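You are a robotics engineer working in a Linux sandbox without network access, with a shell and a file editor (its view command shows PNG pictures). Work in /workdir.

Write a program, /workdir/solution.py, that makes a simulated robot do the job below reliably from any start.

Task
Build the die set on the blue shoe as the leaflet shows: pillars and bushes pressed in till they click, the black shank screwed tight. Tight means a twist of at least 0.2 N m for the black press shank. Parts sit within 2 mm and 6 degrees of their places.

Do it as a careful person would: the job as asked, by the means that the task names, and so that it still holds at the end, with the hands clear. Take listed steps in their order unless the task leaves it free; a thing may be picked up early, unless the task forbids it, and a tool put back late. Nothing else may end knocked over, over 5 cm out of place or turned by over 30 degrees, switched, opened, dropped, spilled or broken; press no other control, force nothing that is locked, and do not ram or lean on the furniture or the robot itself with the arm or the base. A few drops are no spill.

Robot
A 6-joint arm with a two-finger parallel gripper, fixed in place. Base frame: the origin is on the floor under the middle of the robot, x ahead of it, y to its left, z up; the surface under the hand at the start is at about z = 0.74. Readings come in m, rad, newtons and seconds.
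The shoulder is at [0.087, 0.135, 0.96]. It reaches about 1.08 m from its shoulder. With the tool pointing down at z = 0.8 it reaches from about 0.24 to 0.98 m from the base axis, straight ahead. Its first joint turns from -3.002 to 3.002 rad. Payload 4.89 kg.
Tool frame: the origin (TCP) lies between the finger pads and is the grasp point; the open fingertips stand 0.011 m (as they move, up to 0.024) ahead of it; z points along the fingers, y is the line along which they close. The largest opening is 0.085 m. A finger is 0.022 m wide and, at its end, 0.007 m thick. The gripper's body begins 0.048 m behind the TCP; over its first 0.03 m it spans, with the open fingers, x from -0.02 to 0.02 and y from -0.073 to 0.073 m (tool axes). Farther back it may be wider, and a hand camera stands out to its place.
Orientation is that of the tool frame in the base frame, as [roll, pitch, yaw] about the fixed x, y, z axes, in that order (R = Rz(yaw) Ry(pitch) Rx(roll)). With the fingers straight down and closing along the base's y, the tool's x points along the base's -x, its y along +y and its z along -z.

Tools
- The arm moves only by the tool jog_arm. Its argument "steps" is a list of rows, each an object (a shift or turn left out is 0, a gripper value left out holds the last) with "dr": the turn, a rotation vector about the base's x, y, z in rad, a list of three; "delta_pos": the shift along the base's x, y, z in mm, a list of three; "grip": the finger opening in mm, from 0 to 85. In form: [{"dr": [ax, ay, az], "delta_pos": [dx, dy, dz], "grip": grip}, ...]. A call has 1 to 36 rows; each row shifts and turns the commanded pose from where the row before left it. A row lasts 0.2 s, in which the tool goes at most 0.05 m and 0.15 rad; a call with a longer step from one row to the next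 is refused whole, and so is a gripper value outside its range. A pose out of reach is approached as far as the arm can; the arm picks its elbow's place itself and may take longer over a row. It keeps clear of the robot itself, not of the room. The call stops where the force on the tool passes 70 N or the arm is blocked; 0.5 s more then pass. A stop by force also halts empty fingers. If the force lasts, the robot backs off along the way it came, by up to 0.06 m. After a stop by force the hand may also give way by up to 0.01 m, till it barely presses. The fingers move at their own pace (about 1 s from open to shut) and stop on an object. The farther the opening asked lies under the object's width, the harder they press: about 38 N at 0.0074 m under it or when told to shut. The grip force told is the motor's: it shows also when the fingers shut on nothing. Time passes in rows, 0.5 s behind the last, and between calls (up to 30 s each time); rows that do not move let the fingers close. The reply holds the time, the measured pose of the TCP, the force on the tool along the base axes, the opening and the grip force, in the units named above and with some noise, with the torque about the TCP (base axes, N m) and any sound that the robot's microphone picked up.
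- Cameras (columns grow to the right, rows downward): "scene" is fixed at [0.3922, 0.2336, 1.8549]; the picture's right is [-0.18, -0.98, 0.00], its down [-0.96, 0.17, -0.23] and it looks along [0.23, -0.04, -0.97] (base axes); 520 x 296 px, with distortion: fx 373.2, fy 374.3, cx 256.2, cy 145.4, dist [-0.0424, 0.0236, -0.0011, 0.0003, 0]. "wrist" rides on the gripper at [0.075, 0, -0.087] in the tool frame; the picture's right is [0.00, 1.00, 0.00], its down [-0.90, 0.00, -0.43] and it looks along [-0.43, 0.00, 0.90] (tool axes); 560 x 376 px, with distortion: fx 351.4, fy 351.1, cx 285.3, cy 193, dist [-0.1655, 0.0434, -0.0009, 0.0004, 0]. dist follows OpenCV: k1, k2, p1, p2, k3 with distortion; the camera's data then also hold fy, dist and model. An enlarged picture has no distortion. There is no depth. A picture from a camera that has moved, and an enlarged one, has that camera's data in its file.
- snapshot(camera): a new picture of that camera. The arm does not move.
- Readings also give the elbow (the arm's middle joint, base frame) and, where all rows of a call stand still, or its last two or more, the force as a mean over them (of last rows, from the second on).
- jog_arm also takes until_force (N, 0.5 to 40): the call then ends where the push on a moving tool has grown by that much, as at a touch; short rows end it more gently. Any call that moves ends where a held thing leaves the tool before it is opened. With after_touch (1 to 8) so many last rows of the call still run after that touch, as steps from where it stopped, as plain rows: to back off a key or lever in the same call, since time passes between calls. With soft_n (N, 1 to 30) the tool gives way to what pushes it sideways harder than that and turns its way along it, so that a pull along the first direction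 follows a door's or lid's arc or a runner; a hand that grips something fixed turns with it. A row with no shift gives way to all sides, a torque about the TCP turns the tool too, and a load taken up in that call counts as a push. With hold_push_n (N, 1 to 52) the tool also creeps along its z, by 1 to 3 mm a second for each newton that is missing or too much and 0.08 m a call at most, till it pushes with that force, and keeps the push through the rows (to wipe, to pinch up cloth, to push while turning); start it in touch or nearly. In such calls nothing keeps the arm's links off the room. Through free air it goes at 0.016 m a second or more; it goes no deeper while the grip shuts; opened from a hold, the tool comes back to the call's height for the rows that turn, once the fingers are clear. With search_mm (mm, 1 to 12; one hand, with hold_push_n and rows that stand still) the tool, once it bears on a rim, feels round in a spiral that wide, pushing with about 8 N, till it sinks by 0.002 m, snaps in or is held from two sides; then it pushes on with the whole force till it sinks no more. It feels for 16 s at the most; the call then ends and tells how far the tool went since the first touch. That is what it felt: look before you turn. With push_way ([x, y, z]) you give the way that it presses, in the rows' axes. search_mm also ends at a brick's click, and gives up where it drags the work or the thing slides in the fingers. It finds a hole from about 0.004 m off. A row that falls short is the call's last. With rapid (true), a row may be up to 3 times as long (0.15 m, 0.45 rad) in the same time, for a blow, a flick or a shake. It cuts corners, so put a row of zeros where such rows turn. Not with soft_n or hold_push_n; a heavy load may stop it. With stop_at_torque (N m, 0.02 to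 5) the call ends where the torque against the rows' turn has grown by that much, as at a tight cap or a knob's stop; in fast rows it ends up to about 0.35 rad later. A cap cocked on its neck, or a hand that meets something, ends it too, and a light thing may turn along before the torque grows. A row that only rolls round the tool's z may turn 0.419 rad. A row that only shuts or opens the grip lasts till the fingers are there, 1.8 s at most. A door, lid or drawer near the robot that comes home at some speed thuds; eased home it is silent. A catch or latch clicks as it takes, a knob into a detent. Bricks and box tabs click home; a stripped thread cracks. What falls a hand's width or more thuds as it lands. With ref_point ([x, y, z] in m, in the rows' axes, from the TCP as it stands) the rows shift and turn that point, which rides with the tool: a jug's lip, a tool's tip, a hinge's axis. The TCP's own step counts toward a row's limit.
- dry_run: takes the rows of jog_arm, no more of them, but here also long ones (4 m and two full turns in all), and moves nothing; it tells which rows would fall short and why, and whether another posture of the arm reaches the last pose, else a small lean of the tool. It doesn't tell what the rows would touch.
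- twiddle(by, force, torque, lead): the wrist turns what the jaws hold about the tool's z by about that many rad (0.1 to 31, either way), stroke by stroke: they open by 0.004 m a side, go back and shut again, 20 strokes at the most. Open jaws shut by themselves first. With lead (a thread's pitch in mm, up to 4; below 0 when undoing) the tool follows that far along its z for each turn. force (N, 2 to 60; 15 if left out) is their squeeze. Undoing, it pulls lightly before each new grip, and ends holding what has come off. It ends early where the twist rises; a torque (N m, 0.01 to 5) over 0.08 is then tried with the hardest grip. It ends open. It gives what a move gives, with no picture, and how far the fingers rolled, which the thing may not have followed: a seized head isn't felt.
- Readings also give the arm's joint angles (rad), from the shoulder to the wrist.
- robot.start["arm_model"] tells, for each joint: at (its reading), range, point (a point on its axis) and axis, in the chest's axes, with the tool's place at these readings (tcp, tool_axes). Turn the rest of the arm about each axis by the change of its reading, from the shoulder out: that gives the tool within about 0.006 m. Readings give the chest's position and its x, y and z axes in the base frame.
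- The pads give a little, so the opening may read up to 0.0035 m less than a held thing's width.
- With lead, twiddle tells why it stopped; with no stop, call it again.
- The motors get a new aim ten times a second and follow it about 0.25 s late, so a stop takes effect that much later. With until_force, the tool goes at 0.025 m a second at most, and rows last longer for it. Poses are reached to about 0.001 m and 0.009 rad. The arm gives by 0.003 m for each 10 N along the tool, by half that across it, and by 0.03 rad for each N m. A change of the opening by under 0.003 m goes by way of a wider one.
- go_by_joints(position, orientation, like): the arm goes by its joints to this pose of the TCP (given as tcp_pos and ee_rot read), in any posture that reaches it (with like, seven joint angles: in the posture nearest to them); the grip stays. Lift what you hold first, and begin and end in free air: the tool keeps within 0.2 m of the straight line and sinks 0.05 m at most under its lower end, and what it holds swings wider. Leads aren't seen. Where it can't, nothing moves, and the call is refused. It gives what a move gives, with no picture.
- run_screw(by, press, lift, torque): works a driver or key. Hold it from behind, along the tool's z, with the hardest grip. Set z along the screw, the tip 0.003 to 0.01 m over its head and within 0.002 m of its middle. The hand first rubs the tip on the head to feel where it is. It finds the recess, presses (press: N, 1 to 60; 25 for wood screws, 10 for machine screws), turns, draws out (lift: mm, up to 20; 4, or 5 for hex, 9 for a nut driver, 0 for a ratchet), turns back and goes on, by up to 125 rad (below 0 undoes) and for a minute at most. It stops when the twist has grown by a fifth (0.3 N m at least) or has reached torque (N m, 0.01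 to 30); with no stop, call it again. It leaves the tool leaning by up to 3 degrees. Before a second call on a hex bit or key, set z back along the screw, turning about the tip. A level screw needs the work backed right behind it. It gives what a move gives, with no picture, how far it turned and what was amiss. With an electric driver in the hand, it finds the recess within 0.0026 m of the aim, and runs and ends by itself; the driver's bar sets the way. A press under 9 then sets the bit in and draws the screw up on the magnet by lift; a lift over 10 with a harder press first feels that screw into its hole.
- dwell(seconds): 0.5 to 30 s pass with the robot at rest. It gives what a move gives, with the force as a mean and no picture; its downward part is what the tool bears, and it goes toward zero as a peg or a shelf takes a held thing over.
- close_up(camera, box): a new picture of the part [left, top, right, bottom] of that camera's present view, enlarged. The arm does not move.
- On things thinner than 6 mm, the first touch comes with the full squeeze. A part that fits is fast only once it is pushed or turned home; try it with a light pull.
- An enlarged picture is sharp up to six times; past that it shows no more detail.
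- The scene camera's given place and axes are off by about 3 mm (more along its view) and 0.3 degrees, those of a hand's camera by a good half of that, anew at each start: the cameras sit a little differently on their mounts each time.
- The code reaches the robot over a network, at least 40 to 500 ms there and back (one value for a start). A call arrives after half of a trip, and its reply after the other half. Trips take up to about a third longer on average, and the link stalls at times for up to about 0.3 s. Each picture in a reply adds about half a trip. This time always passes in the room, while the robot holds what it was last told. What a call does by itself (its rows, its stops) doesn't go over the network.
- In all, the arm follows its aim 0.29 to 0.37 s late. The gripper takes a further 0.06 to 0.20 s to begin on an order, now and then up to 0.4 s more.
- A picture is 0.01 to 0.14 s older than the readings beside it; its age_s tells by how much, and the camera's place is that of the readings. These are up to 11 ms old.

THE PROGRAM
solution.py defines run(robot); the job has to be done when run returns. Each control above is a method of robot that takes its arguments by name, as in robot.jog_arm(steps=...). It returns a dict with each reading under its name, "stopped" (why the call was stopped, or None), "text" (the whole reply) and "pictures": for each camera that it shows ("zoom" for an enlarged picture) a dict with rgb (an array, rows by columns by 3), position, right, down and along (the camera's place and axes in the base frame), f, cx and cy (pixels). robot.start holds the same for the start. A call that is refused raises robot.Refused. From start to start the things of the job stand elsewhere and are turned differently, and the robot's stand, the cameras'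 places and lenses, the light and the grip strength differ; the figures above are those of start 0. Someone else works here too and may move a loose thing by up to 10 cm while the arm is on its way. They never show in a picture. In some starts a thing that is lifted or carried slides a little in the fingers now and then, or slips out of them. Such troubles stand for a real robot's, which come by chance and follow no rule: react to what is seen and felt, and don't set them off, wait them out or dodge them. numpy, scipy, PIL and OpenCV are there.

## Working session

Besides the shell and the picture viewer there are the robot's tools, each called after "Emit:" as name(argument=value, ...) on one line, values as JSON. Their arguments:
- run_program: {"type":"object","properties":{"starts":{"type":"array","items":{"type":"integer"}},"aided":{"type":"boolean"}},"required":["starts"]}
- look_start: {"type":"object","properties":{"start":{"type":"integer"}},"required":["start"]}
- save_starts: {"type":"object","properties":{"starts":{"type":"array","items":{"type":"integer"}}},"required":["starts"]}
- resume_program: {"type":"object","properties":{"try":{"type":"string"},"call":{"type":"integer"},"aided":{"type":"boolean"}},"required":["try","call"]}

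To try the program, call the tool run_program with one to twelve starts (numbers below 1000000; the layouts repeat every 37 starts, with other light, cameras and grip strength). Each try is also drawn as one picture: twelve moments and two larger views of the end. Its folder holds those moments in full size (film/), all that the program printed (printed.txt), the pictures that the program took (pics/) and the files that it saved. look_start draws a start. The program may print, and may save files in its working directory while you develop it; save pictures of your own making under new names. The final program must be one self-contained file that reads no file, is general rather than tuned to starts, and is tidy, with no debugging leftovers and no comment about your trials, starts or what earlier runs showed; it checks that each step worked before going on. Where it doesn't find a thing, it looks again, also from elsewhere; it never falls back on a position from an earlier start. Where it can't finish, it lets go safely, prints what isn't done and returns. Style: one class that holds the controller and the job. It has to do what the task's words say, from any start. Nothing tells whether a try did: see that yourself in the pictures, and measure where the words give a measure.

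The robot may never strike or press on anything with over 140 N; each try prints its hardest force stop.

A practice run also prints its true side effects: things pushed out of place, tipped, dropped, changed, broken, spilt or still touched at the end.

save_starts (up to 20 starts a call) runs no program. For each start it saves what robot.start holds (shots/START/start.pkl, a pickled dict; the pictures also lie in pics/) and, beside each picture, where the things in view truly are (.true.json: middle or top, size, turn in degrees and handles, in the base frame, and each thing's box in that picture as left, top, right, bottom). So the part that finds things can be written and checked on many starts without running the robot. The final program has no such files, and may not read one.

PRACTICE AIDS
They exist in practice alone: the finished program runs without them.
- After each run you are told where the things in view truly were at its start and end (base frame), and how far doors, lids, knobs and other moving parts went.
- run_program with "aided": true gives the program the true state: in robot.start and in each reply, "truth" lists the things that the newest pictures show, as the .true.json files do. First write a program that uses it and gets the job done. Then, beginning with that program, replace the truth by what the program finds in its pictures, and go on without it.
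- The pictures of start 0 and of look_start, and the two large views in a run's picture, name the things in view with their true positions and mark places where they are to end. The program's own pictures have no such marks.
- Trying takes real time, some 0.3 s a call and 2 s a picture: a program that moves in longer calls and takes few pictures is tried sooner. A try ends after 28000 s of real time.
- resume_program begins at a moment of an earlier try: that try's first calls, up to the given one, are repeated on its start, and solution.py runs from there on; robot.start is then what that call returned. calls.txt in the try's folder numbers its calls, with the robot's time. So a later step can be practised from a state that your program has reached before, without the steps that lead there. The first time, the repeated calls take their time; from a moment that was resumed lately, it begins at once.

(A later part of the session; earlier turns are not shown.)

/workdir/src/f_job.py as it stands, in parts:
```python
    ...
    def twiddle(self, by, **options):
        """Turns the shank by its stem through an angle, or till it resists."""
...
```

Emit:
resume_program(try="017_start12", call=613, aided=true)

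```text
start 12: the program ran to its end; ended at 993 s after 45 calls; force stops 0; side effects: none; picture: runs/018_start12/film.png
truly, at the start (base frame, m): blue die shoe middle [0.832, -0.054, 0.751], turned 26.0 degrees; steel dowel middle [0.929, 0.145, 0.772], turned -81.0 degrees; steel dowel middle [0.936, 0.101, 0.772], turned -81.0 degrees; black die plate middle [0.588, 0.065, 0.747], turned -173.0 degrees; brass stripper plate middle [0.695, 0.396, 0.746], turned -141.0 degrees; aluminium top shoe middle [0.617, -0.232, 0.749], turned -133.0 degrees; round die insert middle [0.891, -0.188, 0.747], turned -175.0 degrees; green die spring middle [0.738, 0.064, 0.765], turned 123.0 degrees; headed punch middle [0.96, -0.458, 0.765], turned 14.0 degrees; round die insert middle [0.885, -0.545, 0.747], turned 160.0 degrees; green die spring middle [0.64, 0.284, 0.765], turned 104.0 degrees; headed punch middle [0.937, -0.166, 0.765], turned 86.0 degrees; guide pillar middle [0.915, 0.236, 0.806], turned -81.0 degrees; guide pillar middle [0.922, 0.19, 0.806], turned -81.0 degrees; bronze guide bush middle [0.69, -0.054, 0.753], turned -51.0 degrees; bronze guide bush middle [0.814, -0.506, 0.753], turned -84.0 degrees
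truly, at the end (base frame, m): blue die shoe middle [0.832, -0.054, 0.751], turned 26.0 degrees; black die plate middle [0.832, -0.055, 0.769], turned -154.0 degrees; brass stripper plate middle [0.833, -0.054, 0.782], turned -154.0 degrees; aluminium top shoe middle [0.832, -0.054, 0.821], turned -154.0 degrees; green die spring middle [0.773, -0.083, 0.787], turned 100.0 degrees; guide pillar middle [0.892, -0.025, 0.8], turned -85.0 degrees; guide pillar middle [0.773, -0.083, 0.8], turned -86.0 degrees; bronze guide bush middle [0.773, -0.083, 0.827], turned -86.0 degrees; bronze guide bush middle [0.892, -0.025, 0.827], turned -102.0 degrees; black press shank middle [0.832, -0.054, 0.847], turned -1.0 degrees; short beech block middle [0.817, -0.245, 0.754], turned -90.0 degrees
7.592 it turns too hard, or the strokes slip, at about 0.55 N m  0.0382 [0.833, -0.0534, 0.8723]
[0.8332, -0.0535, 0.8532] [0.1, 0.9, 0.4]
flange fwd 0.044 40.9 (d26.0,t-154.0,p-5.0) 18 22 47 (d26.0,t-154.0,p-6.0)
flange back 0.0441 40.6 (d26.0,t-154.0,p-6.0) 2 4 -20 -15 -10 -21 -12 -10 -8 -21 -22 -25 -19 -20 -17 -39 -33 -24 -23 -24 -47 -27 -26 -22 -22 -23 -28 -20 -43 -32 (d26.0,t-154.0,p-1.0)
```

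Emit:
resume_program(try="017_start17", call=655, aided=true)

```text
start 17: the program ran to its end; ended at 1201 s after 47 calls; force stops 0; side effects: none; picture: runs/019_start17/film.png
truly, at the start (base frame, m): blue die shoe middle [0.733, 0.041, 0.751], turned -82.0 degrees; steel dowel middle [0.881, 0.233, 0.772], turned -73.0 degrees; black die plate middle [0.9, 0.076, 0.747], turned -11.0 degrees; brass stripper plate middle [0.568, 0.096, 0.746], turned 112.0 degrees; aluminium top shoe middle [0.641, -0.146, 0.749], turned -163.0 degrees; round die insert middle [0.562, -0.226, 0.747], turned 74.0 degrees; green die spring middle [0.628, 0.232, 0.765], turned 112.0 degrees; headed punch middle [0.886, -0.095, 0.765], turned -9.0 degrees; round die insert middle [0.647, -0.315, 0.747], turned -51.0 degrees; green die spring middle [0.784, 0.512, 0.765], turned -35.0 degrees; headed punch middle [0.899, -0.06, 0.765], turned 119.0 degrees; guide pillar middle [0.84, 0.363, 0.806], turned -73.0 degrees; guide pillar middle [0.854, 0.319, 0.806], turned -73.0 degrees; bronze guide bush middle [0.516, -0.24, 0.753], turned 145.0 degrees; bronze guide bush middle [0.922, -0.184, 0.753], turned 33.0 degrees; black press shank middle [0.834, -0.432, 0.766], turned -101.0 degrees
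truly, at the end (base frame, m): blue die shoe middle [0.733, 0.041, 0.751], turned -82.0 degrees; black die plate middle [0.733, 0.04, 0.769], turned -82.0 degrees; brass stripper plate middle [0.733, 0.04, 0.782], turned 97.0 degrees; aluminium top shoe middle [0.733, 0.041, 0.821], turned -82.0 degrees; green die spring middle [0.742, -0.025, 0.787], turned 120.0 degrees; green die spring middle [0.725, 0.106, 0.787], turned -26.0 degrees; guide pillar middle [0.724, 0.106, 0.8], turned -65.0 degrees; guide pillar middle [0.742, -0.025, 0.8], turned -50.0 degrees; bronze guide bush middle [0.742, -0.025, 0.827], turned -113.0 degrees; bronze guide bush middle [0.724, 0.106, 0.827], turned 101.0 degrees; black press shank middle [0.733, 0.041, 0.847], turned 124.0 degrees; short beech block middle [0.817, -0.195, 0.754], turned -90.0 degrees
7.522 it has come off its thread and is still held heard: pop 0.0245 [0.7329, 0.0404, 0.8719]
[0.7331, 0.0405, 0.8526] [0.1, -0.1, 0.3]
flange fwd 0.043 41.3 (d-82.0,t-82.0,p121.0) 0 20 17 37 43 (d-82.0,t-83.0,p120.0)
flange back 0.0431 41.4 (d-82.0,t-83.0,p120.0) 1 5 -5 4 -8 -5 8 -31 -9 -23 1 -10 -20 -35 -13 -26 -29 -12 -8 -18 -23 -22 -42 -22 -20 -45 -41 -25 -19 -20 (d-82.0,t-82.0,p124.0)
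```

```bash
cd /workdir && cat > solution.py <<'E'
import numpy as np
def run(robot):
    def heard(r): return ''.join(l for l in r['text'].split('\n') if 'heard' in l)
    def turns():
        t = robot.snapshot(camera='wrist')['truth']
        return '(' + ','.join('%s%.0f' % (x['name'].split()[-2][0], x['yaw']) for x in t if x['name'] in ('black press shank', 'aluminium top shoe', 'blue die shoe')) + ')'
    def sweep(tag, step, n, lim, every=5):
        out=[turns()]
        for k in range(n):
            r = robot.jog_arm(steps=[{'dr': [0, 0, step]}])
            out.append('%.0f' % (100*r['moment'][2]) + heard(r))
            if abs(r['moment'][2]) > lim: break
            if k % every == every-1: out.append(turns())
        print(tag, r['moment'], r['force'], ' '.join(out), turns())
    r = robot.twiddle(by=6.0, force=20, lead=1.25)
    print(r['fingers rolled'], r['stopped'], heard(r), r['opening'], r['tcp_pos'])
    robot.jog_arm(steps=[{'grip': 56}])
    r=robot.jog_arm(steps=[{'delta_pos':[0,0,(852.9-1000*r['tcp_pos'][2])/12], 'dr':[0,0,0.14]}]*12); print(r['tcp_pos'], r['force'])
    robot.jog_arm(steps=[{'grip': 0}])
    sweep('coarse', -0.1, 9, 0.3)
    sweep('fwd', -0.012, 70, 1.1)
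    robot.jog_arm(steps=[{'grip': 56}]); print(turns()); robot.jog_arm(steps=[{'grip': 0}])
    sweep('back', 0.012, 30, 1.5)
    robot.jog_arm(steps=[{'grip': 56}])
    robot.jog_arm(steps=[{'delta_pos':[0,0,30]}]*3+[{'delta_pos':[-30,-30,20]}]*5)
E
```

```text
(no output)
```

Emit:
resume_program(try="017_start12", call=613, aided=true)

```text
start 12: the program ran to its end; ended at 1044 s after 145 calls; force stops 0; side effects: none; picture: runs/020_start12/film.png
truly, at the start (base frame, m): blue die shoe middle [0.832, -0.054, 0.751], turned 26.0 degrees; steel dowel middle [0.929, 0.145, 0.772], turned -81.0 degrees; steel dowel middle [0.936, 0.101, 0.772], turned -81.0 degrees; black die plate middle [0.588, 0.065, 0.747], turned -173.0 degrees; brass stripper plate middle [0.695, 0.396, 0.746], turned -141.0 degrees; aluminium top shoe middle [0.617, -0.232, 0.749], turned -133.0 degrees; round die insert middle [0.891, -0.188, 0.747], turned -175.0 degrees; green die spring middle [0.738, 0.064, 0.765], turned 123.0 degrees; headed punch middle [0.96, -0.458, 0.765], turned 14.0 degrees; round die insert middle [0.885, -0.545, 0.747], turned 160.0 degrees; green die spring middle [0.64, 0.284, 0.765], turned 104.0 degrees; headed punch middle [0.937, -0.166, 0.765], turned 86.0 degrees; guide pillar middle [0.915, 0.236, 0.806], turned -81.0 degrees; guide pillar middle [0.922, 0.19, 0.806], turned -81.0 degrees; bronze guide bush middle [0.69, -0.054, 0.753], turned -51.0 degrees; bronze guide bush middle [0.814, -0.506, 0.753], turned -84.0 degrees
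truly, at the end (base frame, m): blue die shoe middle [0.832, -0.054, 0.751], turned 26.0 degrees; black die plate middle [0.832, -0.055, 0.769], turned -154.0 degrees; brass stripper plate middle [0.832, -0.054, 0.782], turned -155.0 degrees; aluminium top shoe middle [0.832, -0.054, 0.821], turned -154.0 degrees; green die spring middle [0.773, -0.083, 0.787], turned 100.0 degrees; guide pillar middle [0.892, -0.025, 0.8], turned -85.0 degrees; guide pillar middle [0.773, -0.083, 0.8], turned -86.0 degrees; bronze guide bush middle [0.773, -0.083, 0.827], turned -87.0 degrees; bronze guide bush middle [0.892, -0.025, 0.827], turned -102.0 degrees; black press shank middle [0.832, -0.054, 0.847], turned -1.0 degrees; short beech block middle [0.817, -0.245, 0.754], turned -90.0 degrees
6.004 None  0.0382 [0.8326, -0.0539, 0.872]
[0.8326, -0.0533, 0.8528] [0.6, -0.1, -0.1]
coarse [0.01, -0.04, 0.06] [-0.8, -0.3, 0.3] (d26,t-154,p80) 3 4 1 3 5 (d26,t-154,p52) 7 3 15 6 (d26,t-154,p29)
fwd [-0.02, 0.0, 1.08] [0.0, -1.5, -0.7] (d26,t-154,p29) 4 3 2 8 7 (d26,t-154,p26) 7 5 3 4 9 (d26,t-154,p22) 6 7 7 9 3 (d26,t-154,p19) 10 10 8 11 11 (d26,t-154,p15) 14 11 11 15 16 (d26,t-154,p12) 15 14 18 27 24 (d26,t-154,p9) 23 22 30 31 31 (d26,t-154,p5) 35 37 36 43 42 (d26,t-154,p2) 45 48 51 49 53 (d26,t-154,p-2) 50 59 61 60 66 (d26,t-154,p-4) 69 68 74 72 80 (d26,t-154,p-8) 83 76 86 86 97 (d26,t-154,p-11) 89 97 96 95 102 (d26,t-154,p-13) 100heard: pop 89 89 104 108 (d26,t-155,p-16) (d26,t-155,p-16)
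(d26,t-155,p-16)
back [0.05, 0.02, -0.5] [-0.6, 0.1, 0.2] (d26,t-154,p-16) -17 -25 -36 -55 -57 (d26,t-154,p-14) -46 -52 -52 -53 -63 (d26,t-154,p-13) -65 -64 -67 -71 -71 (d26,t-154,p-11) -77 -77 -76 -71 -76 (d26,t-154,p-8) -69 -62 -67 -60 -64 (d26,t-154,p-5) -61 -59 -54 -45 -50 (d26,t-154,p-1) (d26,t-154,p-1)
```

```bash
cd /workdir && ls && wc -l src/* && cat src/f_job.py
```

```text
__pycache__
dev.py
ed.py
ev
exp1.py
lg
lib0.py
mk
mos.py
mount0.npy
off.py
old
pics
runs
shots
solution.py
src
start0
t1.py
t10.py
t2.py
t3.py
t4.py
t5.py
t6.py
t7.py
t8.py
t9.py
v
vis.py
    23 src/a_head.py
    52 src/b_models.py
   356 src/c_geom.py
   441 src/d_class.py
   314 src/e_survey.py
   573 src/f_job.py
    27 src/x_collect.py
   125 src/x_exp.py
    38 src/y_debug.py
     4 src/z_tail.py
  1953 total

    # ---------------------------------------------------------------- handling

    def approach_cost(self, tool, opening, target=None):
        """The hazard of coming to a pose along the fingers."""
        worst = 0
        for distance in (0, 0.04, 0.08):
            if worst < BLOCKED:
                worst = max(worst, self.hazard(backed(tool, distance), opening, target=target))
        return worst

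    def plan_grasp(self, part, purpose):
        """The best way to take hold of a part; purpose gives the cost of having it in the fingers like that."""
        kind, step, frame = part.kind, STEPS[part.kind], self.frame_of(part)
        standing, options = kind in PLATES or frame[2, 2] > 0.99, []
        frames = [frame] + [frame @ pose(UP * height_of(kind), turn((0, np.pi, 0)))] * (kind in REVERSIBLE and not standing)
        for frame, spin in product(frames, (0, np.pi) if kind in PLATES else np.arange(24) * np.pi / 12):
            based = frame @ upright(0, 0, 0, spin)
            for pitch in np.arange(-26, 27) * 0.1 if abs(based[2, 1]) < (0.5 if kind in PLATES else 0.14) else ():
                axes = based[:3, :3] @ tool_rotation(0, pitch)
                if tilt_of(axes) > 0.87:
                    continue
                cost = 3 * (pitch ** 2 + tilt_of(axes) ** 2) + 0.04 * angle_between(axes, self.aim)
                for more, hold in holds(kind, pitch, None if standing else axes[2, ::2]):
                    tool = based @ inverse(in_fingers(kind, *hold))
                    if lowest_tip(tool, step.width) > TABLE + 1.5 * MM:
                        options += [(cost + more + 0.1 * (14 - play),
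                                     Record(tool=tool, hold=hold, frame=based, opening=step.width + play * MM))
                                    for play in (14, 8, 5)]
        costs = {}

        def surcharge(grasp):
            cost = self.approach_cost(grasp.tool, grasp.opening, part)
            if cost >= BLOCKED or not self.posture(raised(grasp.tool, 0.03)).reached:
                return BLOCKED
            key = tuple(grasp.hold.round(4))
            if key not in costs:
                costs[key] = purpose(in_fingers(kind, *grasp.hold))
            return cost + costs[key] + sum(np.linalg.norm(tool[:3, 3] - grasp.tool[:3, 3]) < 6 * MM
                                           and angle_between(tool, grasp.tool) < 0.4 for tool in self.fumbled)
        grasp, cost = cheapest(options, surcharge)
        self.note('grasp', kind, cost, grasp and grasp.hold / MM, grasp and grasp.opening / MM, quiet=cost < 0.5)  #D
        return grasp

    def pick(self, part, purpose=lambda frame: 0.0):
        """Takes a part and lifts it clear. Tells whether there was a way to take hold of it."""
        kind, step = part.kind, STEPS[part.kind]
        height = height_of(kind) - step.hold
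        grasp = self.plan_grasp(part, purpose)
        self.locate(part, grasp and backed(grasp.tool, height + 0.07))
        grasp = self.plan_grasp(part, purpose)
        if grasp is None:
            return False
        self.travel(backed(grasp.tool, height + 0.04), grip=grasp.opening)
        self.glide(backed(grasp.tool, height + 0.012), step=0.015)
        part.frame = grasp.frame
        self.expect(part)
        self.fumbled.append(grasp.tool)
        if self.glide(grasp.tool, step=0.005, until_force=10):
            self.settle(grasp.tool, within=0.7 * MM)
            self.set_grip(0)
        self.say('gripped')  #D
        if abs(self.opening - step.width) > 3.5 * MM or self.grip_force < 10:
            self.set_grip(grasp.opening)
            raise Setback(f'the fingers did not close on the {kind}')
        self.fumbled.pop()
        view = self.look(self.points_of(part), 4 * MM)
        frame, measured = self.measure(part, [view], 2 * MM)
        local = inverse(self.tool) @ (frame if measured > 0.48 else grasp.frame)
        x, _, z = apply(local, UP * step.hold)
        part.hold = np.array([x, z, np.arctan2(-local[0, 2], -local[2, 2])])
        self.held, part.frame, part.misses = part, in_fingers(kind, *part.hold), 0
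        part.seen, quality = self.fit_hold(view, part.hold)
        self.note('ref', (part.seen - part.hold) / MM, measured, quality, 'hold', part.hold / MM)  #D
        if quality > measured + 0.2:
            part.hold, part.frame = part.seen, in_fingers(kind, *part.seen)
        self.lift_clear()
        self.check_hold()
        return True

    def lift_clear(self):
        """Lifts the held part straight up till it is free of whatever it stood in or round."""
        rise = next((rise for rise in np.arange(0.024, 0.12, 0.008)
                     if self.hazard(raised(self.aim, rise), self.opening, loaded=True) < BLOCKED), 0.024)
        self.glide(raised(self.aim, rise + 0.008), step=0.008)

    def fit_hold(self, view, hold, freedom=1.0, spans=()):
        """Fits the held part's place between the pads to a picture, after searches over the spans if any."""
        sights = self.sights([view], self.held)

        def place(values):
            return self.tool @ pose((0, values[3], 0)) @ in_fingers(self.held.kind, *values[:3])
        values = np.r_[hold, 0.0]
        for span in spans:
            ranges = [(span / 2, span / 10), (span, span / 10), (25 * span, 3 * span), (0, 1)]
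            values = self.search(sights, place, values, ranges, span / 14)[0]
        spread = np.r_[np.multiply((0.7 * MM, 3 * MM, 0.03), freedom), 0.3 * MM]
        values, quality = self.polish(sights, place, values, spread, (4, 3, 2, 1.5, 1) if freedom == 1 else (1.5, 1))
        return values[:3], quality

    def check_grip(self):
        part = self.held
        if part and abs(self.opening - STEPS[part.kind].width) > 3.5 * MM:
            self.lose(part)
            raise Setback(f'the {part.kind} has slipped out of the fingers')

    def check_hold(self):
        """Makes sure that the part is still in the fingers, and follows it if it has slid."""
        self.check_grip()
        part = self.held
        view = self.look(self.points_of(part))
        unmoved = self.fit_hold(view, part.seen, freedom=0.03)[1]
        seen, quality = self.fit_hold(view, part.seen)
        if quality < 0.6:
            farther = self.fit_hold(view, part.seen, spans=(14 * MM, 4 * MM))
            seen, quality = farther if farther[1] > quality + 0.08 else (seen, quality)
        slid = quality > max(0.38, unmoved + 0.15) and (np.abs(seen - part.seen) > (0.5 * MM, 0.8 * MM, 0.03)).any()
        self.note('SLID' if slid else 'hold', part.kind, (seen - part.seen) / MM, unmoved, quality, views=[view], sights=self.sights([view], part), frame=self.tool @ in_fingers(part.kind, *seen), quiet=not slid and unmoved > 0.45)  #D
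        if slid:
            part.hold, part.seen = part.hold + seen - part.seen, seen
            part.frame = in_fingers(part.kind, *part.hold)

    def let_go(self, opening, frame, carrier=None):
        """Takes the load off the held part, opens and backs away; the part is then taken to be in this frame."""
        if np.linalg.norm(self.force) > 4:
            self.glide(self.tool)
        self.set_grip(opening)
        part, self.held = self.held, None
        part.frame, part.carrier = frame, carrier
        self.withdraw(height_of(part.kind) - STEPS[part.kind].hold + 0.03)

    def withdraw(self, distance):
        self.glide(backed(self.aim, 0.01), backed(self.aim, distance), step=0.02)

    def free_spots(self, kind):
        """Places within easy reach where a part would stand well apart from everything else."""
        spots = np.array([(x, y, TABLE + 5 * MM) for x, y in product(np.arange(self.front, 0.85, 0.02), np.arange(-0.5, 0.5, 0.02))
                          if 0.55 < np.hypot(x, y) < 0.85])
        gaps = cv2.distanceTransform((self.clutter == 0).astype(np.uint8), cv2.DIST_L2, 5) * CELL
        gaps = np.minimum(gaps[cells_of(spots)], distance_to(self.bodies(self.resting()), spots)) - radius_of(kind)
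        costs = 30 * np.maximum(0.07 - gaps, 0) + np.linalg.norm(spots - self.tool[:3, 3], axis=1)
        return [(costs[k], spots[k]) for k in np.argsort(costs)[:12] if gaps[k] > 5 * MM]

    def set_down(self):
        """Puts the held part on a free spot, upright if the hand can turn it that far."""
        part, options = self.held, []
        opening = STEPS[part.kind].width + 14 * MM
        for (cost, spot), rest, spin, yaw in product(self.free_spots(part.kind), rests(part.kind), (0, np.pi),
                                                     np.arange(12) * np.pi / 6):
            frame = laid(part.kind, rest, spot, TABLE, yaw) @ upright(0, 0, 0, spin)
            tool = frame @ inverse(part.frame)
            if tilt_of(tool) < 1.12:
                options.append((cost + 6 * (1 - rest[2, 2]) + 0.05 * angle_between(tool, self.aim), frame))

        def setting(frame):
            tool = frame @ inverse(part.frame)
            return raised(tool, max(0.0, TABLE + MM - lowest_tip(tool, self.opening)))
        frame = cheapest(options, lambda frame: max(self.approach_cost(setting(frame), opening),
                                                    self.hazard(raised(setting(frame), 0.03), opening)))[0]
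        if frame is None:
            raise Setback(f'there is no free spot for the {part.kind}')
        self.travel(raised(setting(frame), 0.02))
        self.check_hold()
        near = raised(setting(frame), 4 * MM)
        self.glide(near, step=0.008)
        self.settle(near, part.frame[:3, 3], within=MM)
        self.glide(raised(self.aim, -12 * MM), step=0.001, until_force=2.5)
        self.check_grip()
        self.say('set down')  #D
        self.let_go(opening, frame)

    def touch_poses(self, point, opening):
        """Poses, with costs, in which the fingertips bear on a point from above."""
        options = []
        for yaw, lean in product(np.arange(12) * np.pi / 6, (0, 0.2, 0.4, 0.55, 0.7)):
            rotation = tool_rotation(yaw, lean)
            tool = pose(point - rotation @ (11 * MM * (lean > 0), 0, fingertip(opening)), rotation)
            options.append((6 * lean ** 2 + 0.04 * angle_between(tool, self.aim), tool))
        return options

    def touch(self, tool, opening, force, proud=0.0):
        """Comes down with the fingertips on something that may stand this proud of a pose, and presses on it."""
        self.travel(raised(tool, proud + 0.025), grip=opening)
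        self.glide(raised(tool, proud + 0.012), step=0.01)
        self.settle(raised(tool, proud + 0.012), within=0.7 * MM)
        self.glide(raised(self.aim, -proud - 0.016), step=0.004, until_force=4)
        self.bear_down(force)

    def bear_down(self, force):
        for _ in range(4):
            self.push_down(force)
            if self.force[2] > force / 2:
                break

    def drag(self, part):
        """Slides a part that can't be gripped where it lies to a nearer and freer place, with a fingertip on it."""
        middle, points, options = middle_of(part.kind, part.frame), self.points_of(part) + 3 * MM * UP, []
        opening, force = (20 * MM, 14) if part.kind in PLATES else (0.0, 5)
        others = [other for other in self.resting() if self.root_of(other) is not part]
        line = middle + np.outer(np.arange(0, 0.06, 0.2 * MM), UP)
        crown = line[distance_to(self.bodies([part]), line) < 0][-1]
        least = np.clip(distance_to(self.bodies(others), points).min(), -MM, 8 * MM) - MM
        for heading, distance in product(np.arange(16) * np.pi / 8, (0.04, 0.08, 0.12, 0.16)):
            way = np.array([np.cos(heading), np.sin(heading), 0])
            end = middle + distance * way
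            swept = np.vstack([points + step * way for step in np.arange(0, distance + MM, 0.01)])
            if distance_to(self.bodies(others), swept).min() > least and np.hypot(*end[:2]) < 0.95 and end[0] > self.front:
                cost = (40 * max(0.0, np.hypot(*end[:2]) - 0.9) + 4 * distance + self.crowding(swept, np.zeros(len(swept)), 1, [])
                        + 3 * self.crowding(points + distance * way, np.zeros(len(points)), 0.02, others))
                options += [(cost + more, (tool, distance * way)) for more, tool in self.touch_poses(crown + opening / 2 * way, opening)]

        def hazard(plan):
            tool, shift = plan
            return max(self.hazard(pose(share * shift + rise * UP) @ tool, opening, target=part)
                       for share, rise in ((0, 0.025), (0, 3 * MM), (0.5, 0), (1, 0)))
        plan = cheapest(options, hazard)[0]
        if plan is None:
            raise Setback(f'the {part.kind} can neither be gripped nor slid')
        self.touch(plan[0], opening, force)
        self.say('touch')  #D
        count = int(np.linalg.norm(plan[1]) / (6 * MM))
        self.jog([{'delta_pos': (plan[1] / count / MM).tolist()}] * count, hold_push_n=force, push_way=[0, 0, -1])
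        self.say('dragged')  #D
        part.frame = pose(plan[1]) @ part.frame
        self.glide(raised(self.tool, 0.04), step=0.02)
        self.lose(part)
        self.find_strays()

    def move_aside(self, part):
        if self.pick(part):
            self.set_down()
        else:
            self.drag(part)

    def neighbours(self, part, within):
        """The loose parts of the job that come within a distance of a part, the nearest first."""
        body = self.bodies([part])
        gaps = [(distance_to(body, self.points_of(other)).min(), other) for other in self.resting()
                if other.carrier is None and other.kind in STEPS and other is not self.root_of(part)]
        return [other for gap, other in sorted(gaps, key=lambda pair: pair[0]) if gap < within]

    def lying_on(self, part):
        """The loose parts that rest on a plate, or on what is seated on it."""
        return [other for member in self.family(part) if part.kind in PLATES for other in self.neighbours(member, 3 * MM)
                if self.points_of(other)[:, 2].max() > part.frame[2, 3] + height_of(part.kind)
                and (other.kind not in PLATES or other.frame[2, 3] > part.frame[2, 3] + 2 * MM)]

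    def make_room(self, part):
        """Deals with a part that the fingers can't get at: takes its nearest neighbour away, or slides it."""
        near = [other for other in self.neighbours(part, 0.03) if other.kind not in PLATES or part.kind not in PLATES]
        if near and np.hypot(*part.frame[:2, 3]) < 0.95 and self.pick(near[0]):
            self.set_down()
        else:
            self.drag(part)

    # ---------------------------------------------------------------- the job
< truncated lines 299-320 >
...ier, spot, in_hand) is not None
        for _ in range(8):
            if self.held and self.held.kind == kind and self.held.misses < 2 and seatable(self.held.frame):
                return
            if self.held:
                self.set_down()
            part = self.find(kind)
            hindrances = self.lying_on(self.root_of(carrier)) + self.lying_on(part)
            if any(other is part for other in hindrances) and all(other is part for other in hindrances):
                hindrances = []
            if hindrances:
                self.move_aside(hindrances[0])
            elif not self.pick(part, lambda in_hand: 0 if seatable(in_hand) else 4):
                self.make_room(part)
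        raise Setback(f'the {kind} cannot be taken in a way that lets it be seated')

    def offer(self, carrier, spot):
        """Brings the held part to just above its place. Gives the plan for seating it."""
        part, step = self.held, STEPS[self.held.kind]

        def plan_now():
            plan = self.plan_seat(part.kind, carrier, spot, part.frame)
            if plan is None:
                raise Setback(f'the {part.kind} cannot be seated as it lies in the fingers')
            return plan

        def above(rise):
            return raised(self.frame_of(carrier) @ plan.slot @ inverse(part.frame), step.entry + rise)
        plan = plan_now()
        self.locate(self.root_of(carrier), above(0.025))
        plan = plan_now()
        self.travel(above(0.02))
        in_hand = part.frame
        self.check_hold()
        if part.frame is not in_hand:
            plan = plan_now()
            self.travel(above(0.02))
        self.expect(self.root_of(carrier))
        self.glide(above(3 * MM), step=0.008)
        self.settle(above(3 * MM), part.frame[:3, 3])
        self.note('slot', part.kind, (self.frame_of(carrier) @ plan.slot)[:3, 3] / MM, 'short', plan.short / MM)  #D
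        self.say('above')  #D
        return plan

    def gap(self, carrier, plan):
        """How far the held part is above its seat."""
        self.check_grip()
        return self.frame_of(self.held)[2, 3] - (self.frame_of(carrier) @ plan.slot)[2, 3]

    def ease_in(self, carrier, plan, gap):
        """Lowers the held part to a gap in steps so short that it barely presses, giving way to what it meets."""
        self.jog([STILL] * 4)
        free = np.r_[self.force, self.moment[2]]
        for _ in range(45):
            if self.gap(carrier, plan) < gap:
                break
            *aside, push, twist = np.r_[self.force, self.moment[2]] - free
            shift = np.r_[np.clip(np.multiply(aside, 0.25), -0.4, 0.4) * (np.hypot(*aside) > 0.5),
                          np.interp(push, (0.7, 2.5, 5), (-0.6, -0.1, 0.3))] * MM
            yaw = np.clip(0.04 * twist, -0.005, 0.005) * (abs(twist) > 0.06)
            self.note('  ease', self.frame_of(self.held)[:3, 3] / MM, np.r_[aside, push], twist, self.pops, quiet=abs(push) < 0.7 and np.hypot(*aside) < 0.5)  #D
            self.glide(pose(self.aim[:3, 3] + shift, turn(UP * yaw) @ self.aim[:3, :3]), rest=4)

    def sink(self, carrier, plan, allowed, force):
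        """Lowers the held part into its place and pushes it on, feeling for the hole if it bears on a rim."""
        part, searches = self.held, 0
        for _ in range(5):
            self.glide(raised(self.aim, plan.short - self.gap(carrier, plan) - 3 * MM), step=0.004, until_force=force / 2)
            self.push_down(force)
            self.say('pushed')  #D
            if self.gap(carrier, plan) > allowed and self.force[2] > force / 3:
                self.push_down(force + 4, search_mm=3)
                self.say('searched')  #D
                searches += 1
            if self.gap(carrier, plan) <= allowed or searches and self.force[2] > force / 3:
                break
        self.check_hold()
        gap = self.gap(carrier, plan)
        if gap > allowed:
            part.misses += 1
            raise Setback(f'the {part.kind} stopped {gap / MM:.0f} mm above its seat')
        return gap

    def seat(self, carrier, spot):
        """Puts the held part in its place."""
        part, step, clicks = self.held, STEPS[self.held.kind], self.clicks
        plan = self.offer(carrier, spot)
        if len(self.family(part)) > 1:
            self.ease_in(carrier, plan, step.entry - 6 * MM)
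        gap = self.sink(carrier, plan, min(plan.short + 5 * MM, step.entry - 3 * MM), 14 if step.clicks else 9)
        self.let_go(plan.opening, plan.slot, carrier)
        self.press_home(part, max(gap, 0.0), step.clicks and self.clicks == clicks)

    def press_home(self, part, gap, till_click):
        """Presses a part down by a gap, or till it clicks, and checks it. If it won't sit, it counts as loose again."""
        clicks = self.clicks
        for force in (18, 45):
            if gap > 1.5 * MM or till_click and self.clicks == clicks:
                gap = self.press(part, force, max(gap, 0.0))
        seen = self.see_gap(part, max(gap, 0.0) + 0.01)
        if seen is None or gap < -4 * MM:
            self.lose(part)
        elif seen > 3.5 * MM or gap > 1.8 * MM:
            part.frame, part.carrier = raised(self.frame_of(part), seen), None
        if part.carrier is None:
            raise Setback(f'the {part.kind} does not sit in its place')

    def press(self, part, force, proud):
        """Presses on a part with the fingertips, rocking it if it hangs on a rim, and tells how far it then stands
        above its seat."""
        opening = max(0.0, STEPS[part.kind].width - 10 * MM)
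        top = apply(self.frame_of(part), UP * height_of(part.kind))
        tool = cheapest(self.touch_poses(top, opening), lambda tool: self.approach_cost(raised(tool, 4 * MM), opening))[0]
        if tool is None:
            return proud
        self.touch(tool, opening, 5, proud)
        for way in ((-1, 0), (0, 1), (1, 0), (0, -1)):
            if self.tool[2, 3] - tool[2, 3] > 5 * MM:
                self.jog([{'delta_pos': [sign * way[0], sign * way[1], 0]} for sign in [1] * 4 + [-1] * 4],
                         hold_push_n=4, push_way=[0, 0, -1])
                self.say('rocked')  #D
        self.bear_down(force)
        gap = self.tool[2, 3] - tool[2, 3]
        self.say('pressed %.1f' % (gap / MM))  #D
        self.glide(raised(self.tool, 0.06), step=0.02)
        return gap

    def see_gap(self, part, most, handy=None):
        """Looks how far a part stands above the place where it is taken to be; None if it isn't seen there."""
        frame, points, unlike = self.frame_of(part), self.points_of(part), None
        for _ in range(2):
            self.go_to_see(self.top_edges(part), backed(self.aim, 0.03) if handy is None else handy, unlike)
            sights = self.sights([self.look(np.vstack([points, points + most * UP]))], part)
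            place, fits = self.slider(part, frame), []
            for rise in np.arange(3 * MM, most + 3 * MM, 8 * MM):
                values = self.search(sights, place, rise * UP, [(0, 1), (0, 1), (4 * MM, 0.4 * MM)], 0.4 * MM)[0]
                fits.append(self.polish(sights, place, np.r_[values, 0, 0, 0], (0.3 * MM, 0.3 * MM, 2 * MM, 0.005, 0.003, 0.003)))
            values, quality = max(fits, key=lambda fit: fit[1])
            self.note('seated', part.kind, values / MM, quality, views=[sights[0].view], sights=sights, frame=place(values))  #D
            if quality > 0.38:
                return values[2]
            unlike = self.aim
        return None

    def twiddle(self, by, **options):
        """Turns the shank by its stem through an angle, or till it resists."""
        for _ in range(6):
            reply = self.read(self.robot.twiddle(by=float(np.clip(by, -31, 31)), force=25,
                                                 lead=PITCH_MM if by > 0 else -PITCH_MM, **options))
            self.aim = self.tool
            self.say('twiddled')  #D
            by -= reply['fingers rolled']
            if abs(by) < 1 or 'twist' in (reply['stopped'] or ''):
                break

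    def tighten(self, shank):
        """Takes the shank by its flange, where the pads have the most leverage, and turns it on in short steps.
        Gives the twist that the wrist felt."""
        width, twist = 2 * radius_of('shank'), 0.0
        centre = apply(self.frame_of(shank), UP * (STEPS['shank'].entry + 1.2 * MM + fingertip(width)))
        tool = pose(centre, tool_rotation(np.arctan2(centre[1], centre[0])))
        self.set_grip(width + 12 * MM)
        for _ in range(3):
            self.glide(raised(tool, 6 * MM), step=0.008)
            self.glide(tool, step=0.002, until_force=5)
            self.settle(tool, within=0.5 * MM)
            self.set_grip(0)
            self.say('flange')  #D
            felt = [0.0] * 8
            while len(felt) < 60 and twist < 1.4 * TIGHT and abs(self.opening - width) < 3.5 * MM:
                self.glide(pose(self.aim[:3, 3], turn(-0.007 * UP) @ self.aim[:3, :3]))
                felt.append(self.moment[2])
                # A single reading is noisy, so it counts for less than a lasting twist.
                twist = max(twist, np.mean(felt[-8:]), felt[-1] - 0.6 * TIGHT)
            self.note('twist', twist, len(felt) - 8, np.array(felt[-6:]) * 100)  #D
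            self.set_grip(width + 12 * MM)
            if twist >= 1.4 * TIGHT:
                break
        return twist

    def screw(self, carrier, spot):
        """Sets the held shank into its hole and turns it in till it is tight. If it binds early, undoes it again."""
        part, step, plan = self.held, STEPS['shank'], self.offer(carrier, spot)
        self.sink(carrier, plan, step.entry - 2 * MM, 8)
        thread = 2 * np.pi * step.entry / (PITCH_MM * MM)
        self.twiddle(thread, torque=1.25 * TIGHT)
        self.held, part.frame, part.carrier, stem = None, plan.slot, carrier, self.aim
        twist = self.tighten(part)
        self.withdraw(0.08)
        gap = self.see_gap(part, 8 * MM)
        if gap is None:
            self.lose(part)
        elif twist > 1.1 * TIGHT and gap < 2.2 * MM:
            return
        else:
            self.travel(backed(stem, 0.05), grip=plan.opening)
            self.glide(stem, step=0.005, until_force=10)
            self.twiddle(-0.7 * thread)
            self.set_grip(plan.opening)
            part.frame, part.carrier = raised(self.frame_of(part), step.entry / 2), None
        raise Setback('the shank did not come tight on its seat')

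    def open_places(self):
        """The kinds and spots of the parts that aren't seated yet, in the leaflet's order."""
        taken = [(part.kind, tuple(np.round(part.frame[:2, 3] / MM))) for part in self.parts if part.carrier]
        return [(kind, spot) for kind, step in STEPS.items() for spot in step.spots if (kind, spot) not in taken]

    def claim_stray(self, part, near=None):
        """Looks whether a missing part has fallen into one of its places, or into the one near a point."""
        kind, step, places = part.kind, STEPS[part.kind], self.open_places()
        carriers = [other for other in self.resting() if other.kind == step.carrier]
        for carrier, spot in product(carriers, [spot for other, spot in places if other == kind]):
            slot = upright(*np.multiply(spot, MM), step.level)
            if near is not None and np.linalg.norm((self.frame_of(carrier) @ slot)[:2, 3] - near[:2]) > 0.015:
                continue
            part.frame, part.carrier = slot, carrier
            gap = self.see_gap(part, step.entry)
            if gap is None:
                part.frame, part.carrier = None, None
            elif kind == places[0][0] != 'shank':
                return self.press_home(part, gap + 2 * MM, step.clicks)
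            else:
                part.frame, part.carrier = raised(self.frame_of(part), gap), None
                return

    def find_strays(self):
        """Looks for the parts that have gone missing: where that happened, on the bench, and in their places."""
        strays = [part for part in self.missing() if part.last is not None]
        for part in strays:
            if part.kind in STEPS and self.held is None:
                self.claim_stray(part, part.last)
        if any(part.frame is None for part in strays):
            self.take_stock()
        for part in strays:
            if part.kind in STEPS and self.held is None and part.frame is None:
                self.claim_stray(part)

    def press_again(self):
        """Presses the clicking parts home once more, after one was heard to pop loose."""
        for part in reversed(self.resting()):
            if part.carrier and STEPS[part.kind].clicks:
                self.locate(self.root_of(part))
                self.press_home(part, 3 * MM, False)
        self.pops = 0

    def recover(self):
        """After a setback: notes whether the part is still in the hand, and backs away."""
        with suppress(Setback):
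            self.check_grip()
        self.aim = self.tool
        if self.held:
            self.lift_clear()
        elif self.tool[2, 3] < TABLE + 0.18:
            self.withdraw(0.05)

    def build(self):
        """Works through the open places, and tries again after each setback."""
        self.take_stock()
        self.front = min([0.6] + [self.frame_of(part)[0, 3] + 0.02 for part in self.resting()])
        setbacks = Counter()
        while self.open_places() or self.pops:
            try:
                self.find_strays()
                if self.pops and self.held is None:
                    self.press_again()
                for kind, spot in self.open_places()[:1]:
                    carrier = self.find(STEPS[kind].carrier, loose=False)
                    self.sabotage(kind, carrier, spot)  #D
                    self.take(kind, carrier, spot)
                    if (kind, spot) in self.open_places()[:1]:
                        (self.screw if kind == 'shank' else self.seat)(carrier, spot)
            except (Setback, self.robot.Refused) as setback:
                print(f'Setback: {setback}.')
                self.note('SETBACK', setback)  #D
                self.recover()
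                setbacks[len(self.open_places())] += 1
                if max(setbacks.values()) > 10:
                    raise Impasse('too many setbacks') from setback

    def finish(self):
        """Puts down whatever is still held and takes the hand away."""
        try:
            if self.held:
                self.set_down()
            self.travel(self.home)
        except (Setback, self.robot.Refused) as setback:
            print(f'While clearing away: {setback}.')
            self.recover()

    def run(self):
        try:
            self.build()
            print('The die set is built.')
        except (Impasse, Setback, self.robot.Refused) as reason:
            print(f'Stopped: {reason}. Not done:', ', '.join(kind for kind, _ in self.open_places()))
        self.finish()
```

```bash
cd /workdir && cat src/a_head.py src/b_models.py && sed -n 295,325p src/f_job.py && cat src/y_debug.py src/z_tail.py mk ed.py
```

```text
"""Builds the die set on the blue shoe, in the order of its leaflet.

Parts are found by matching edge models to the hand camera's pictures, measured again before each
grasp and in the fingers, seated by feel and checked by eye. Lengths are in metres unless marked mm.
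"""
import re
from collections import Counter
from contextlib import suppress
from functools import cache
from itertools import islice, product
from types import SimpleNamespace as Record

import cv2
import numpy as np
from scipy.ndimage import minimum_filter1d
from scipy.spatial.transform import Rotation

MM = 0.001
UP = np.array([0.0, 0.0, 1.0])
TABLE = 0.74
STILL = {'delta_pos': [0, 0, 0]}
BLOCKED = 100.0


# Shapes in mm, each standing on z = 0. A turned part has an outline of (radius, z) corners and the
# rims of its bore; a plate has a size, a corner radius and holes (x, y, radius, chamfer).
PILLAR_HOLES = ((-66, 0), (66, 0))
DOWEL_HOLES = ((-34, -14), (34, 14))
PUNCH_HOLES = ((-14, 0), (14, 0))
SHAPES = {
    'pillar': dict(outline=((7, 0), (8, 1), (8, 111), (7, 112))),
    'dowel': dict(outline=((4.2, 0), (5, 0.8), (5, 43.2), (4.2, 44))),
    'insert': dict(outline=((7.1, 0), (8, 0.9), (8, 13.1), (7.1, 14)), bore=(4.2, 0.6)),
    'spring': dict(outline=((15.9, 0), (15.9, 48)), bore=(8.6, 0)),
    'bush': dict(outline=((10, 0), (11, 1), (11, 17), (14.5, 17), (14.5, 25.8), (13.9, 26.4)), bore=(8.3, 0.6)),
    'punch': dict(outline=((3.5, 0), (4, 0.5), (4, 43), (6.4, 43), (6.4, 49.6), (6, 50))),
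    'shank': dict(outline=((4, 0), (4, 9.5), (22, 9.5), (22, 14.3), (21, 15.3), (12.5, 15.3), (12.5, 51.5),
                           (10.7, 53.3))),
    'shoe': dict(size=(180, 90, 22), corner=6, holes=[(*p, 8.2, 1) for p in PILLAR_HOLES]
                 + [(*p, 5.2, 0.9) for p in DOWEL_HOLES] + [(*p, 5, 0.9) for p in PUNCH_HOLES]),
    'die': dict(size=(90, 50, 14), corner=3, holes=[(*p, 5.4, 1) for p in DOWEL_HOLES]
                + [(*p, 8.3, 0.9) for p in PUNCH_HOLES]),
    'stripper': dict(size=(90, 50, 12), corner=3, holes=[(*p, 5.4, 1) for p in DOWEL_HOLES]
                     + [(*p, 4.4, 0.9) for p in PUNCH_HOLES]),
    'top': dict(size=(172, 50, 18), corner=6, holes=[(*p, 11.2, 1) for p in PILLAR_HOLES]
                + [(*p, 6.8, 0.6) for p in PUNCH_HOLES] + [(0, 0, 4, 0.9)]),
    'rack': dict(size=(190, 60, 28), corner=3, holes=[]),
    'block': dict(size=(160, 60, 28), corner=3, holes=[]),
}
PLATES = tuple(kind for kind, shape in SHAPES.items() if 'size' in shape)
REVERSIBLE = ('pillar', 'dowel', 'insert', 'spring')
STANDS = ('rack', 'block')
RACKED = ('pillar', 'dowel', 'punch')

# The leaflet's steps. In mm: the height of the seated part's foot on its carrier, how far it travels
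# from the rim to there, the height of the face that the fingers must stay above, the part's width
# between the fingers, and the height above its foot at which their tips hold it.
STEPS = {kind: Record(carrier=carrier, spots=spots, clicks=kind in ('pillar', 'bush'), **{
    name: size * MM for name, size in zip(('level', 'entry', 'face', 'width', 'hold'), sizes)})
    for kind, carrier, spots, *sizes in (
        ('pillar', 'shoe', PILLAR_HOLES, 4, 18, 22, 16, 82),
        ('dowel', 'shoe', DOWEL_HOLES, 10, 12, 22, 10, 24),
        ('die', 'shoe', ((0, 0),), 22, 32, 22, 50, 3),
        ('insert', 'shoe', PUNCH_HOLES, 22, 14, 36, 16, 6.5),
        ('stripper', 'shoe', ((0, 0),), 36, 18, 22, 50, 3),
        ('spring', 'shoe', PILLAR_HOLES, 22, 94, 22, 32, 28),
        ('bush', 'top', PILLAR_HOLES, 1.8, 16.2, 18, 29, 16),
        ('top', 'shoe', ((0, 0),), 72, 44, 22, 50, 3),
        ('punch', 'top', PUNCH_HOLES, -32, 50, 18, 13, 38),
        ('shank', 'top', ((0, 0),), 8.5, 9.5, 18, 25, 26))}
PITCH_MM = 1.25
TIGHT = 0.2

# The stretch of bench that is searched: its corner, the size of a cell, and the cells along x and y.
CORNER, CELL, CELLS = np.array([0.32, -0.76]), 1.5 * MM, (560, 960)
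        """Brings the held part to just above its place. Gives the plan for seating it."""
        part, step = self.held, STEPS[self.held.kind]

        def plan_now():
            plan = self.plan_seat(part.kind, carrier, spot, part.frame)
            if plan is None:
                raise Setback(f'the {part.kind} cannot be seated as it lies in the fingers')
            return plan

        def above(rise):
            return raised(self.frame_of(carrier) @ plan.slot @ inverse(part.frame), step.entry + rise)
        plan = plan_now()
        self.locate(self.root_of(carrier), above(0.025))
        plan = plan_now()
        self.travel(above(0.02))
        in_hand = part.frame
        self.check_hold()
        if part.frame is not in_hand:
            plan = plan_now()
            self.travel(above(0.02))
        self.expect(self.root_of(carrier))
        self.glide(above(3 * MM), step=0.008)
        self.settle(above(3 * MM), part.frame[:3, 3])
        self.note('slot', part.kind, (self.frame_of(carrier) @ plan.slot)[:3, 3] / MM, 'short', plan.short / MM)  #D
        self.say('above')  #D
        return plan

    def gap(self, carrier, plan):
        """How far the held part is above its seat."""
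        self.check_grip()
        return self.frame_of(self.held)[2, 3] - (self.frame_of(carrier) @ plan.slot)[2, 3]

    def say(self, tag):
        r = self.reply
        extra = [l for l in r['text'].split('\n') if not l.startswith(('clock', 'tcp_pos', 'ee_rot', 'force', 'mean force', 'moment', 'opening', 'grip_force', 'joint', 'elbow', 'chest', 'stops so'))]
        extra = [l.replace("the force on the tool changed by as much as was asked; the commanded pose now lies on the row's line, as far along as the tool got", 'TOUCH') for l in extra]
        pos = self.frame_of(self.held)[:3, 3] if self.held else self.tool[:3, 3]
        self.note(tag, pos / MM, self.force, r['moment'], 'open %.1f' % (r['opening'] / MM), r['grip_force'], *extra)

    def draw_map(self):
        im = cv2.applyColorMap((np.clip(self.clutter / 0.27, 0, 1) * 255).astype(np.uint8), cv2.COLORMAP_JET)
        im[self.clutter == 0] = 0
        for part in self.resting():
            for u, v in ((apply(self.frame_of(part), skin(solids(part.kind), 2 * MM))[:, :2] - CORNER) / CELL).astype(int):
                cv2.circle(im, (int(v), int(u)), 0, (255, 255, 255))
        cv2.imwrite(f'map{self.surveys}.png', im[::-1, ::-1])
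        self.note('MISSING', [p.kind for p in self.parts if p.frame is None])

    def note(self, *words, views=(), sights=(), frame=None, quiet=False):
        import time
        if quiet:
            return
        text = ' '.join(np.array2string(w, precision=1, suppress_small=True) if isinstance(w, np.ndarray) else f'{w:.2f}' if isinstance(w, float) else str(w) for w in words)
        names = []
        for view in views:
            self.drawn = getattr(self, 'drawn', 0) + 1
            im = np.ascontiguousarray((255 * (view.rgb[:, :, ::-1] / 255) ** 0.75).astype(np.uint8))
            for sight in sights:
                if sight.view is view:
                    for u, v in self.outline(sight, frame @ sight.offset).pixels:
                        im[int(round(v)), int(round(u))] = (0, 0, 255)
            cv2.putText(im, text[:70], (3, 368), 0, 0.45, (0, 255, 255), 1)
            cv2.imwrite(f'd{self.drawn:03d}.jpg', im, [cv2.IMWRITE_JPEG_QUALITY, 88])
            names.append(f'd{self.drawn:03d}')
        with open('log.txt', 'a') as f:
            f.write(f"{self.reply.get('clock', 0):6.1f} c{time.process_time():.0f} {text} {' '.join(names)}\n")

    def sabotage(self, kind, carrier, spot):
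        pass


def run(robot):
    DieSetBuilder(robot).run()
#!/bin/bash
cd /workdir; cat src/{a_head,b_models,c_geom,d_class,e_survey,f_job,y_debug,z_tail}.py > solution.py; python3 -m py_compile solution.py && python3 -m pyflakes solution.py 2>/dev/null; wc -l solution.py
"""usage: from ed import sub; sub('f_job', old, new)"""
def sub(name, old, new, count=1):
    p = f'/workdir/src/{name}.py'
    s = open(p).read()
    assert s.count(old) >= 1, ('missing', name, old[:80])
    assert count != 1 or s.count(old) == 1, ('ambiguous', name, old[:80])
    open(p, 'w').write(s.replace(old, new))
def method(name, meth, new):
    """replace a whole method/function"""
    import re
    p = f'/workdir/src/{name}.py'
    s = open(p).read()
    m = re.search(r'^( *)def %s\(' % meth, s, re.M)
    assert m, meth
    ind = m.group(1)
    rest = s[m.end():]
    n = re.search(r'\n\n+(?= {0,%d}(def |@|# ---|class ))' % len(ind), rest)
    end = m.end() + (n.start() if n else len(rest.rstrip('\n')))
    new = new.strip('\n')
    if not new:
        s = s[:m.start()] + s[end:].lstrip('\n')
    else:
        s = s[:m.start()] + new + s[end:]
    open(p, 'w').write(s)
```

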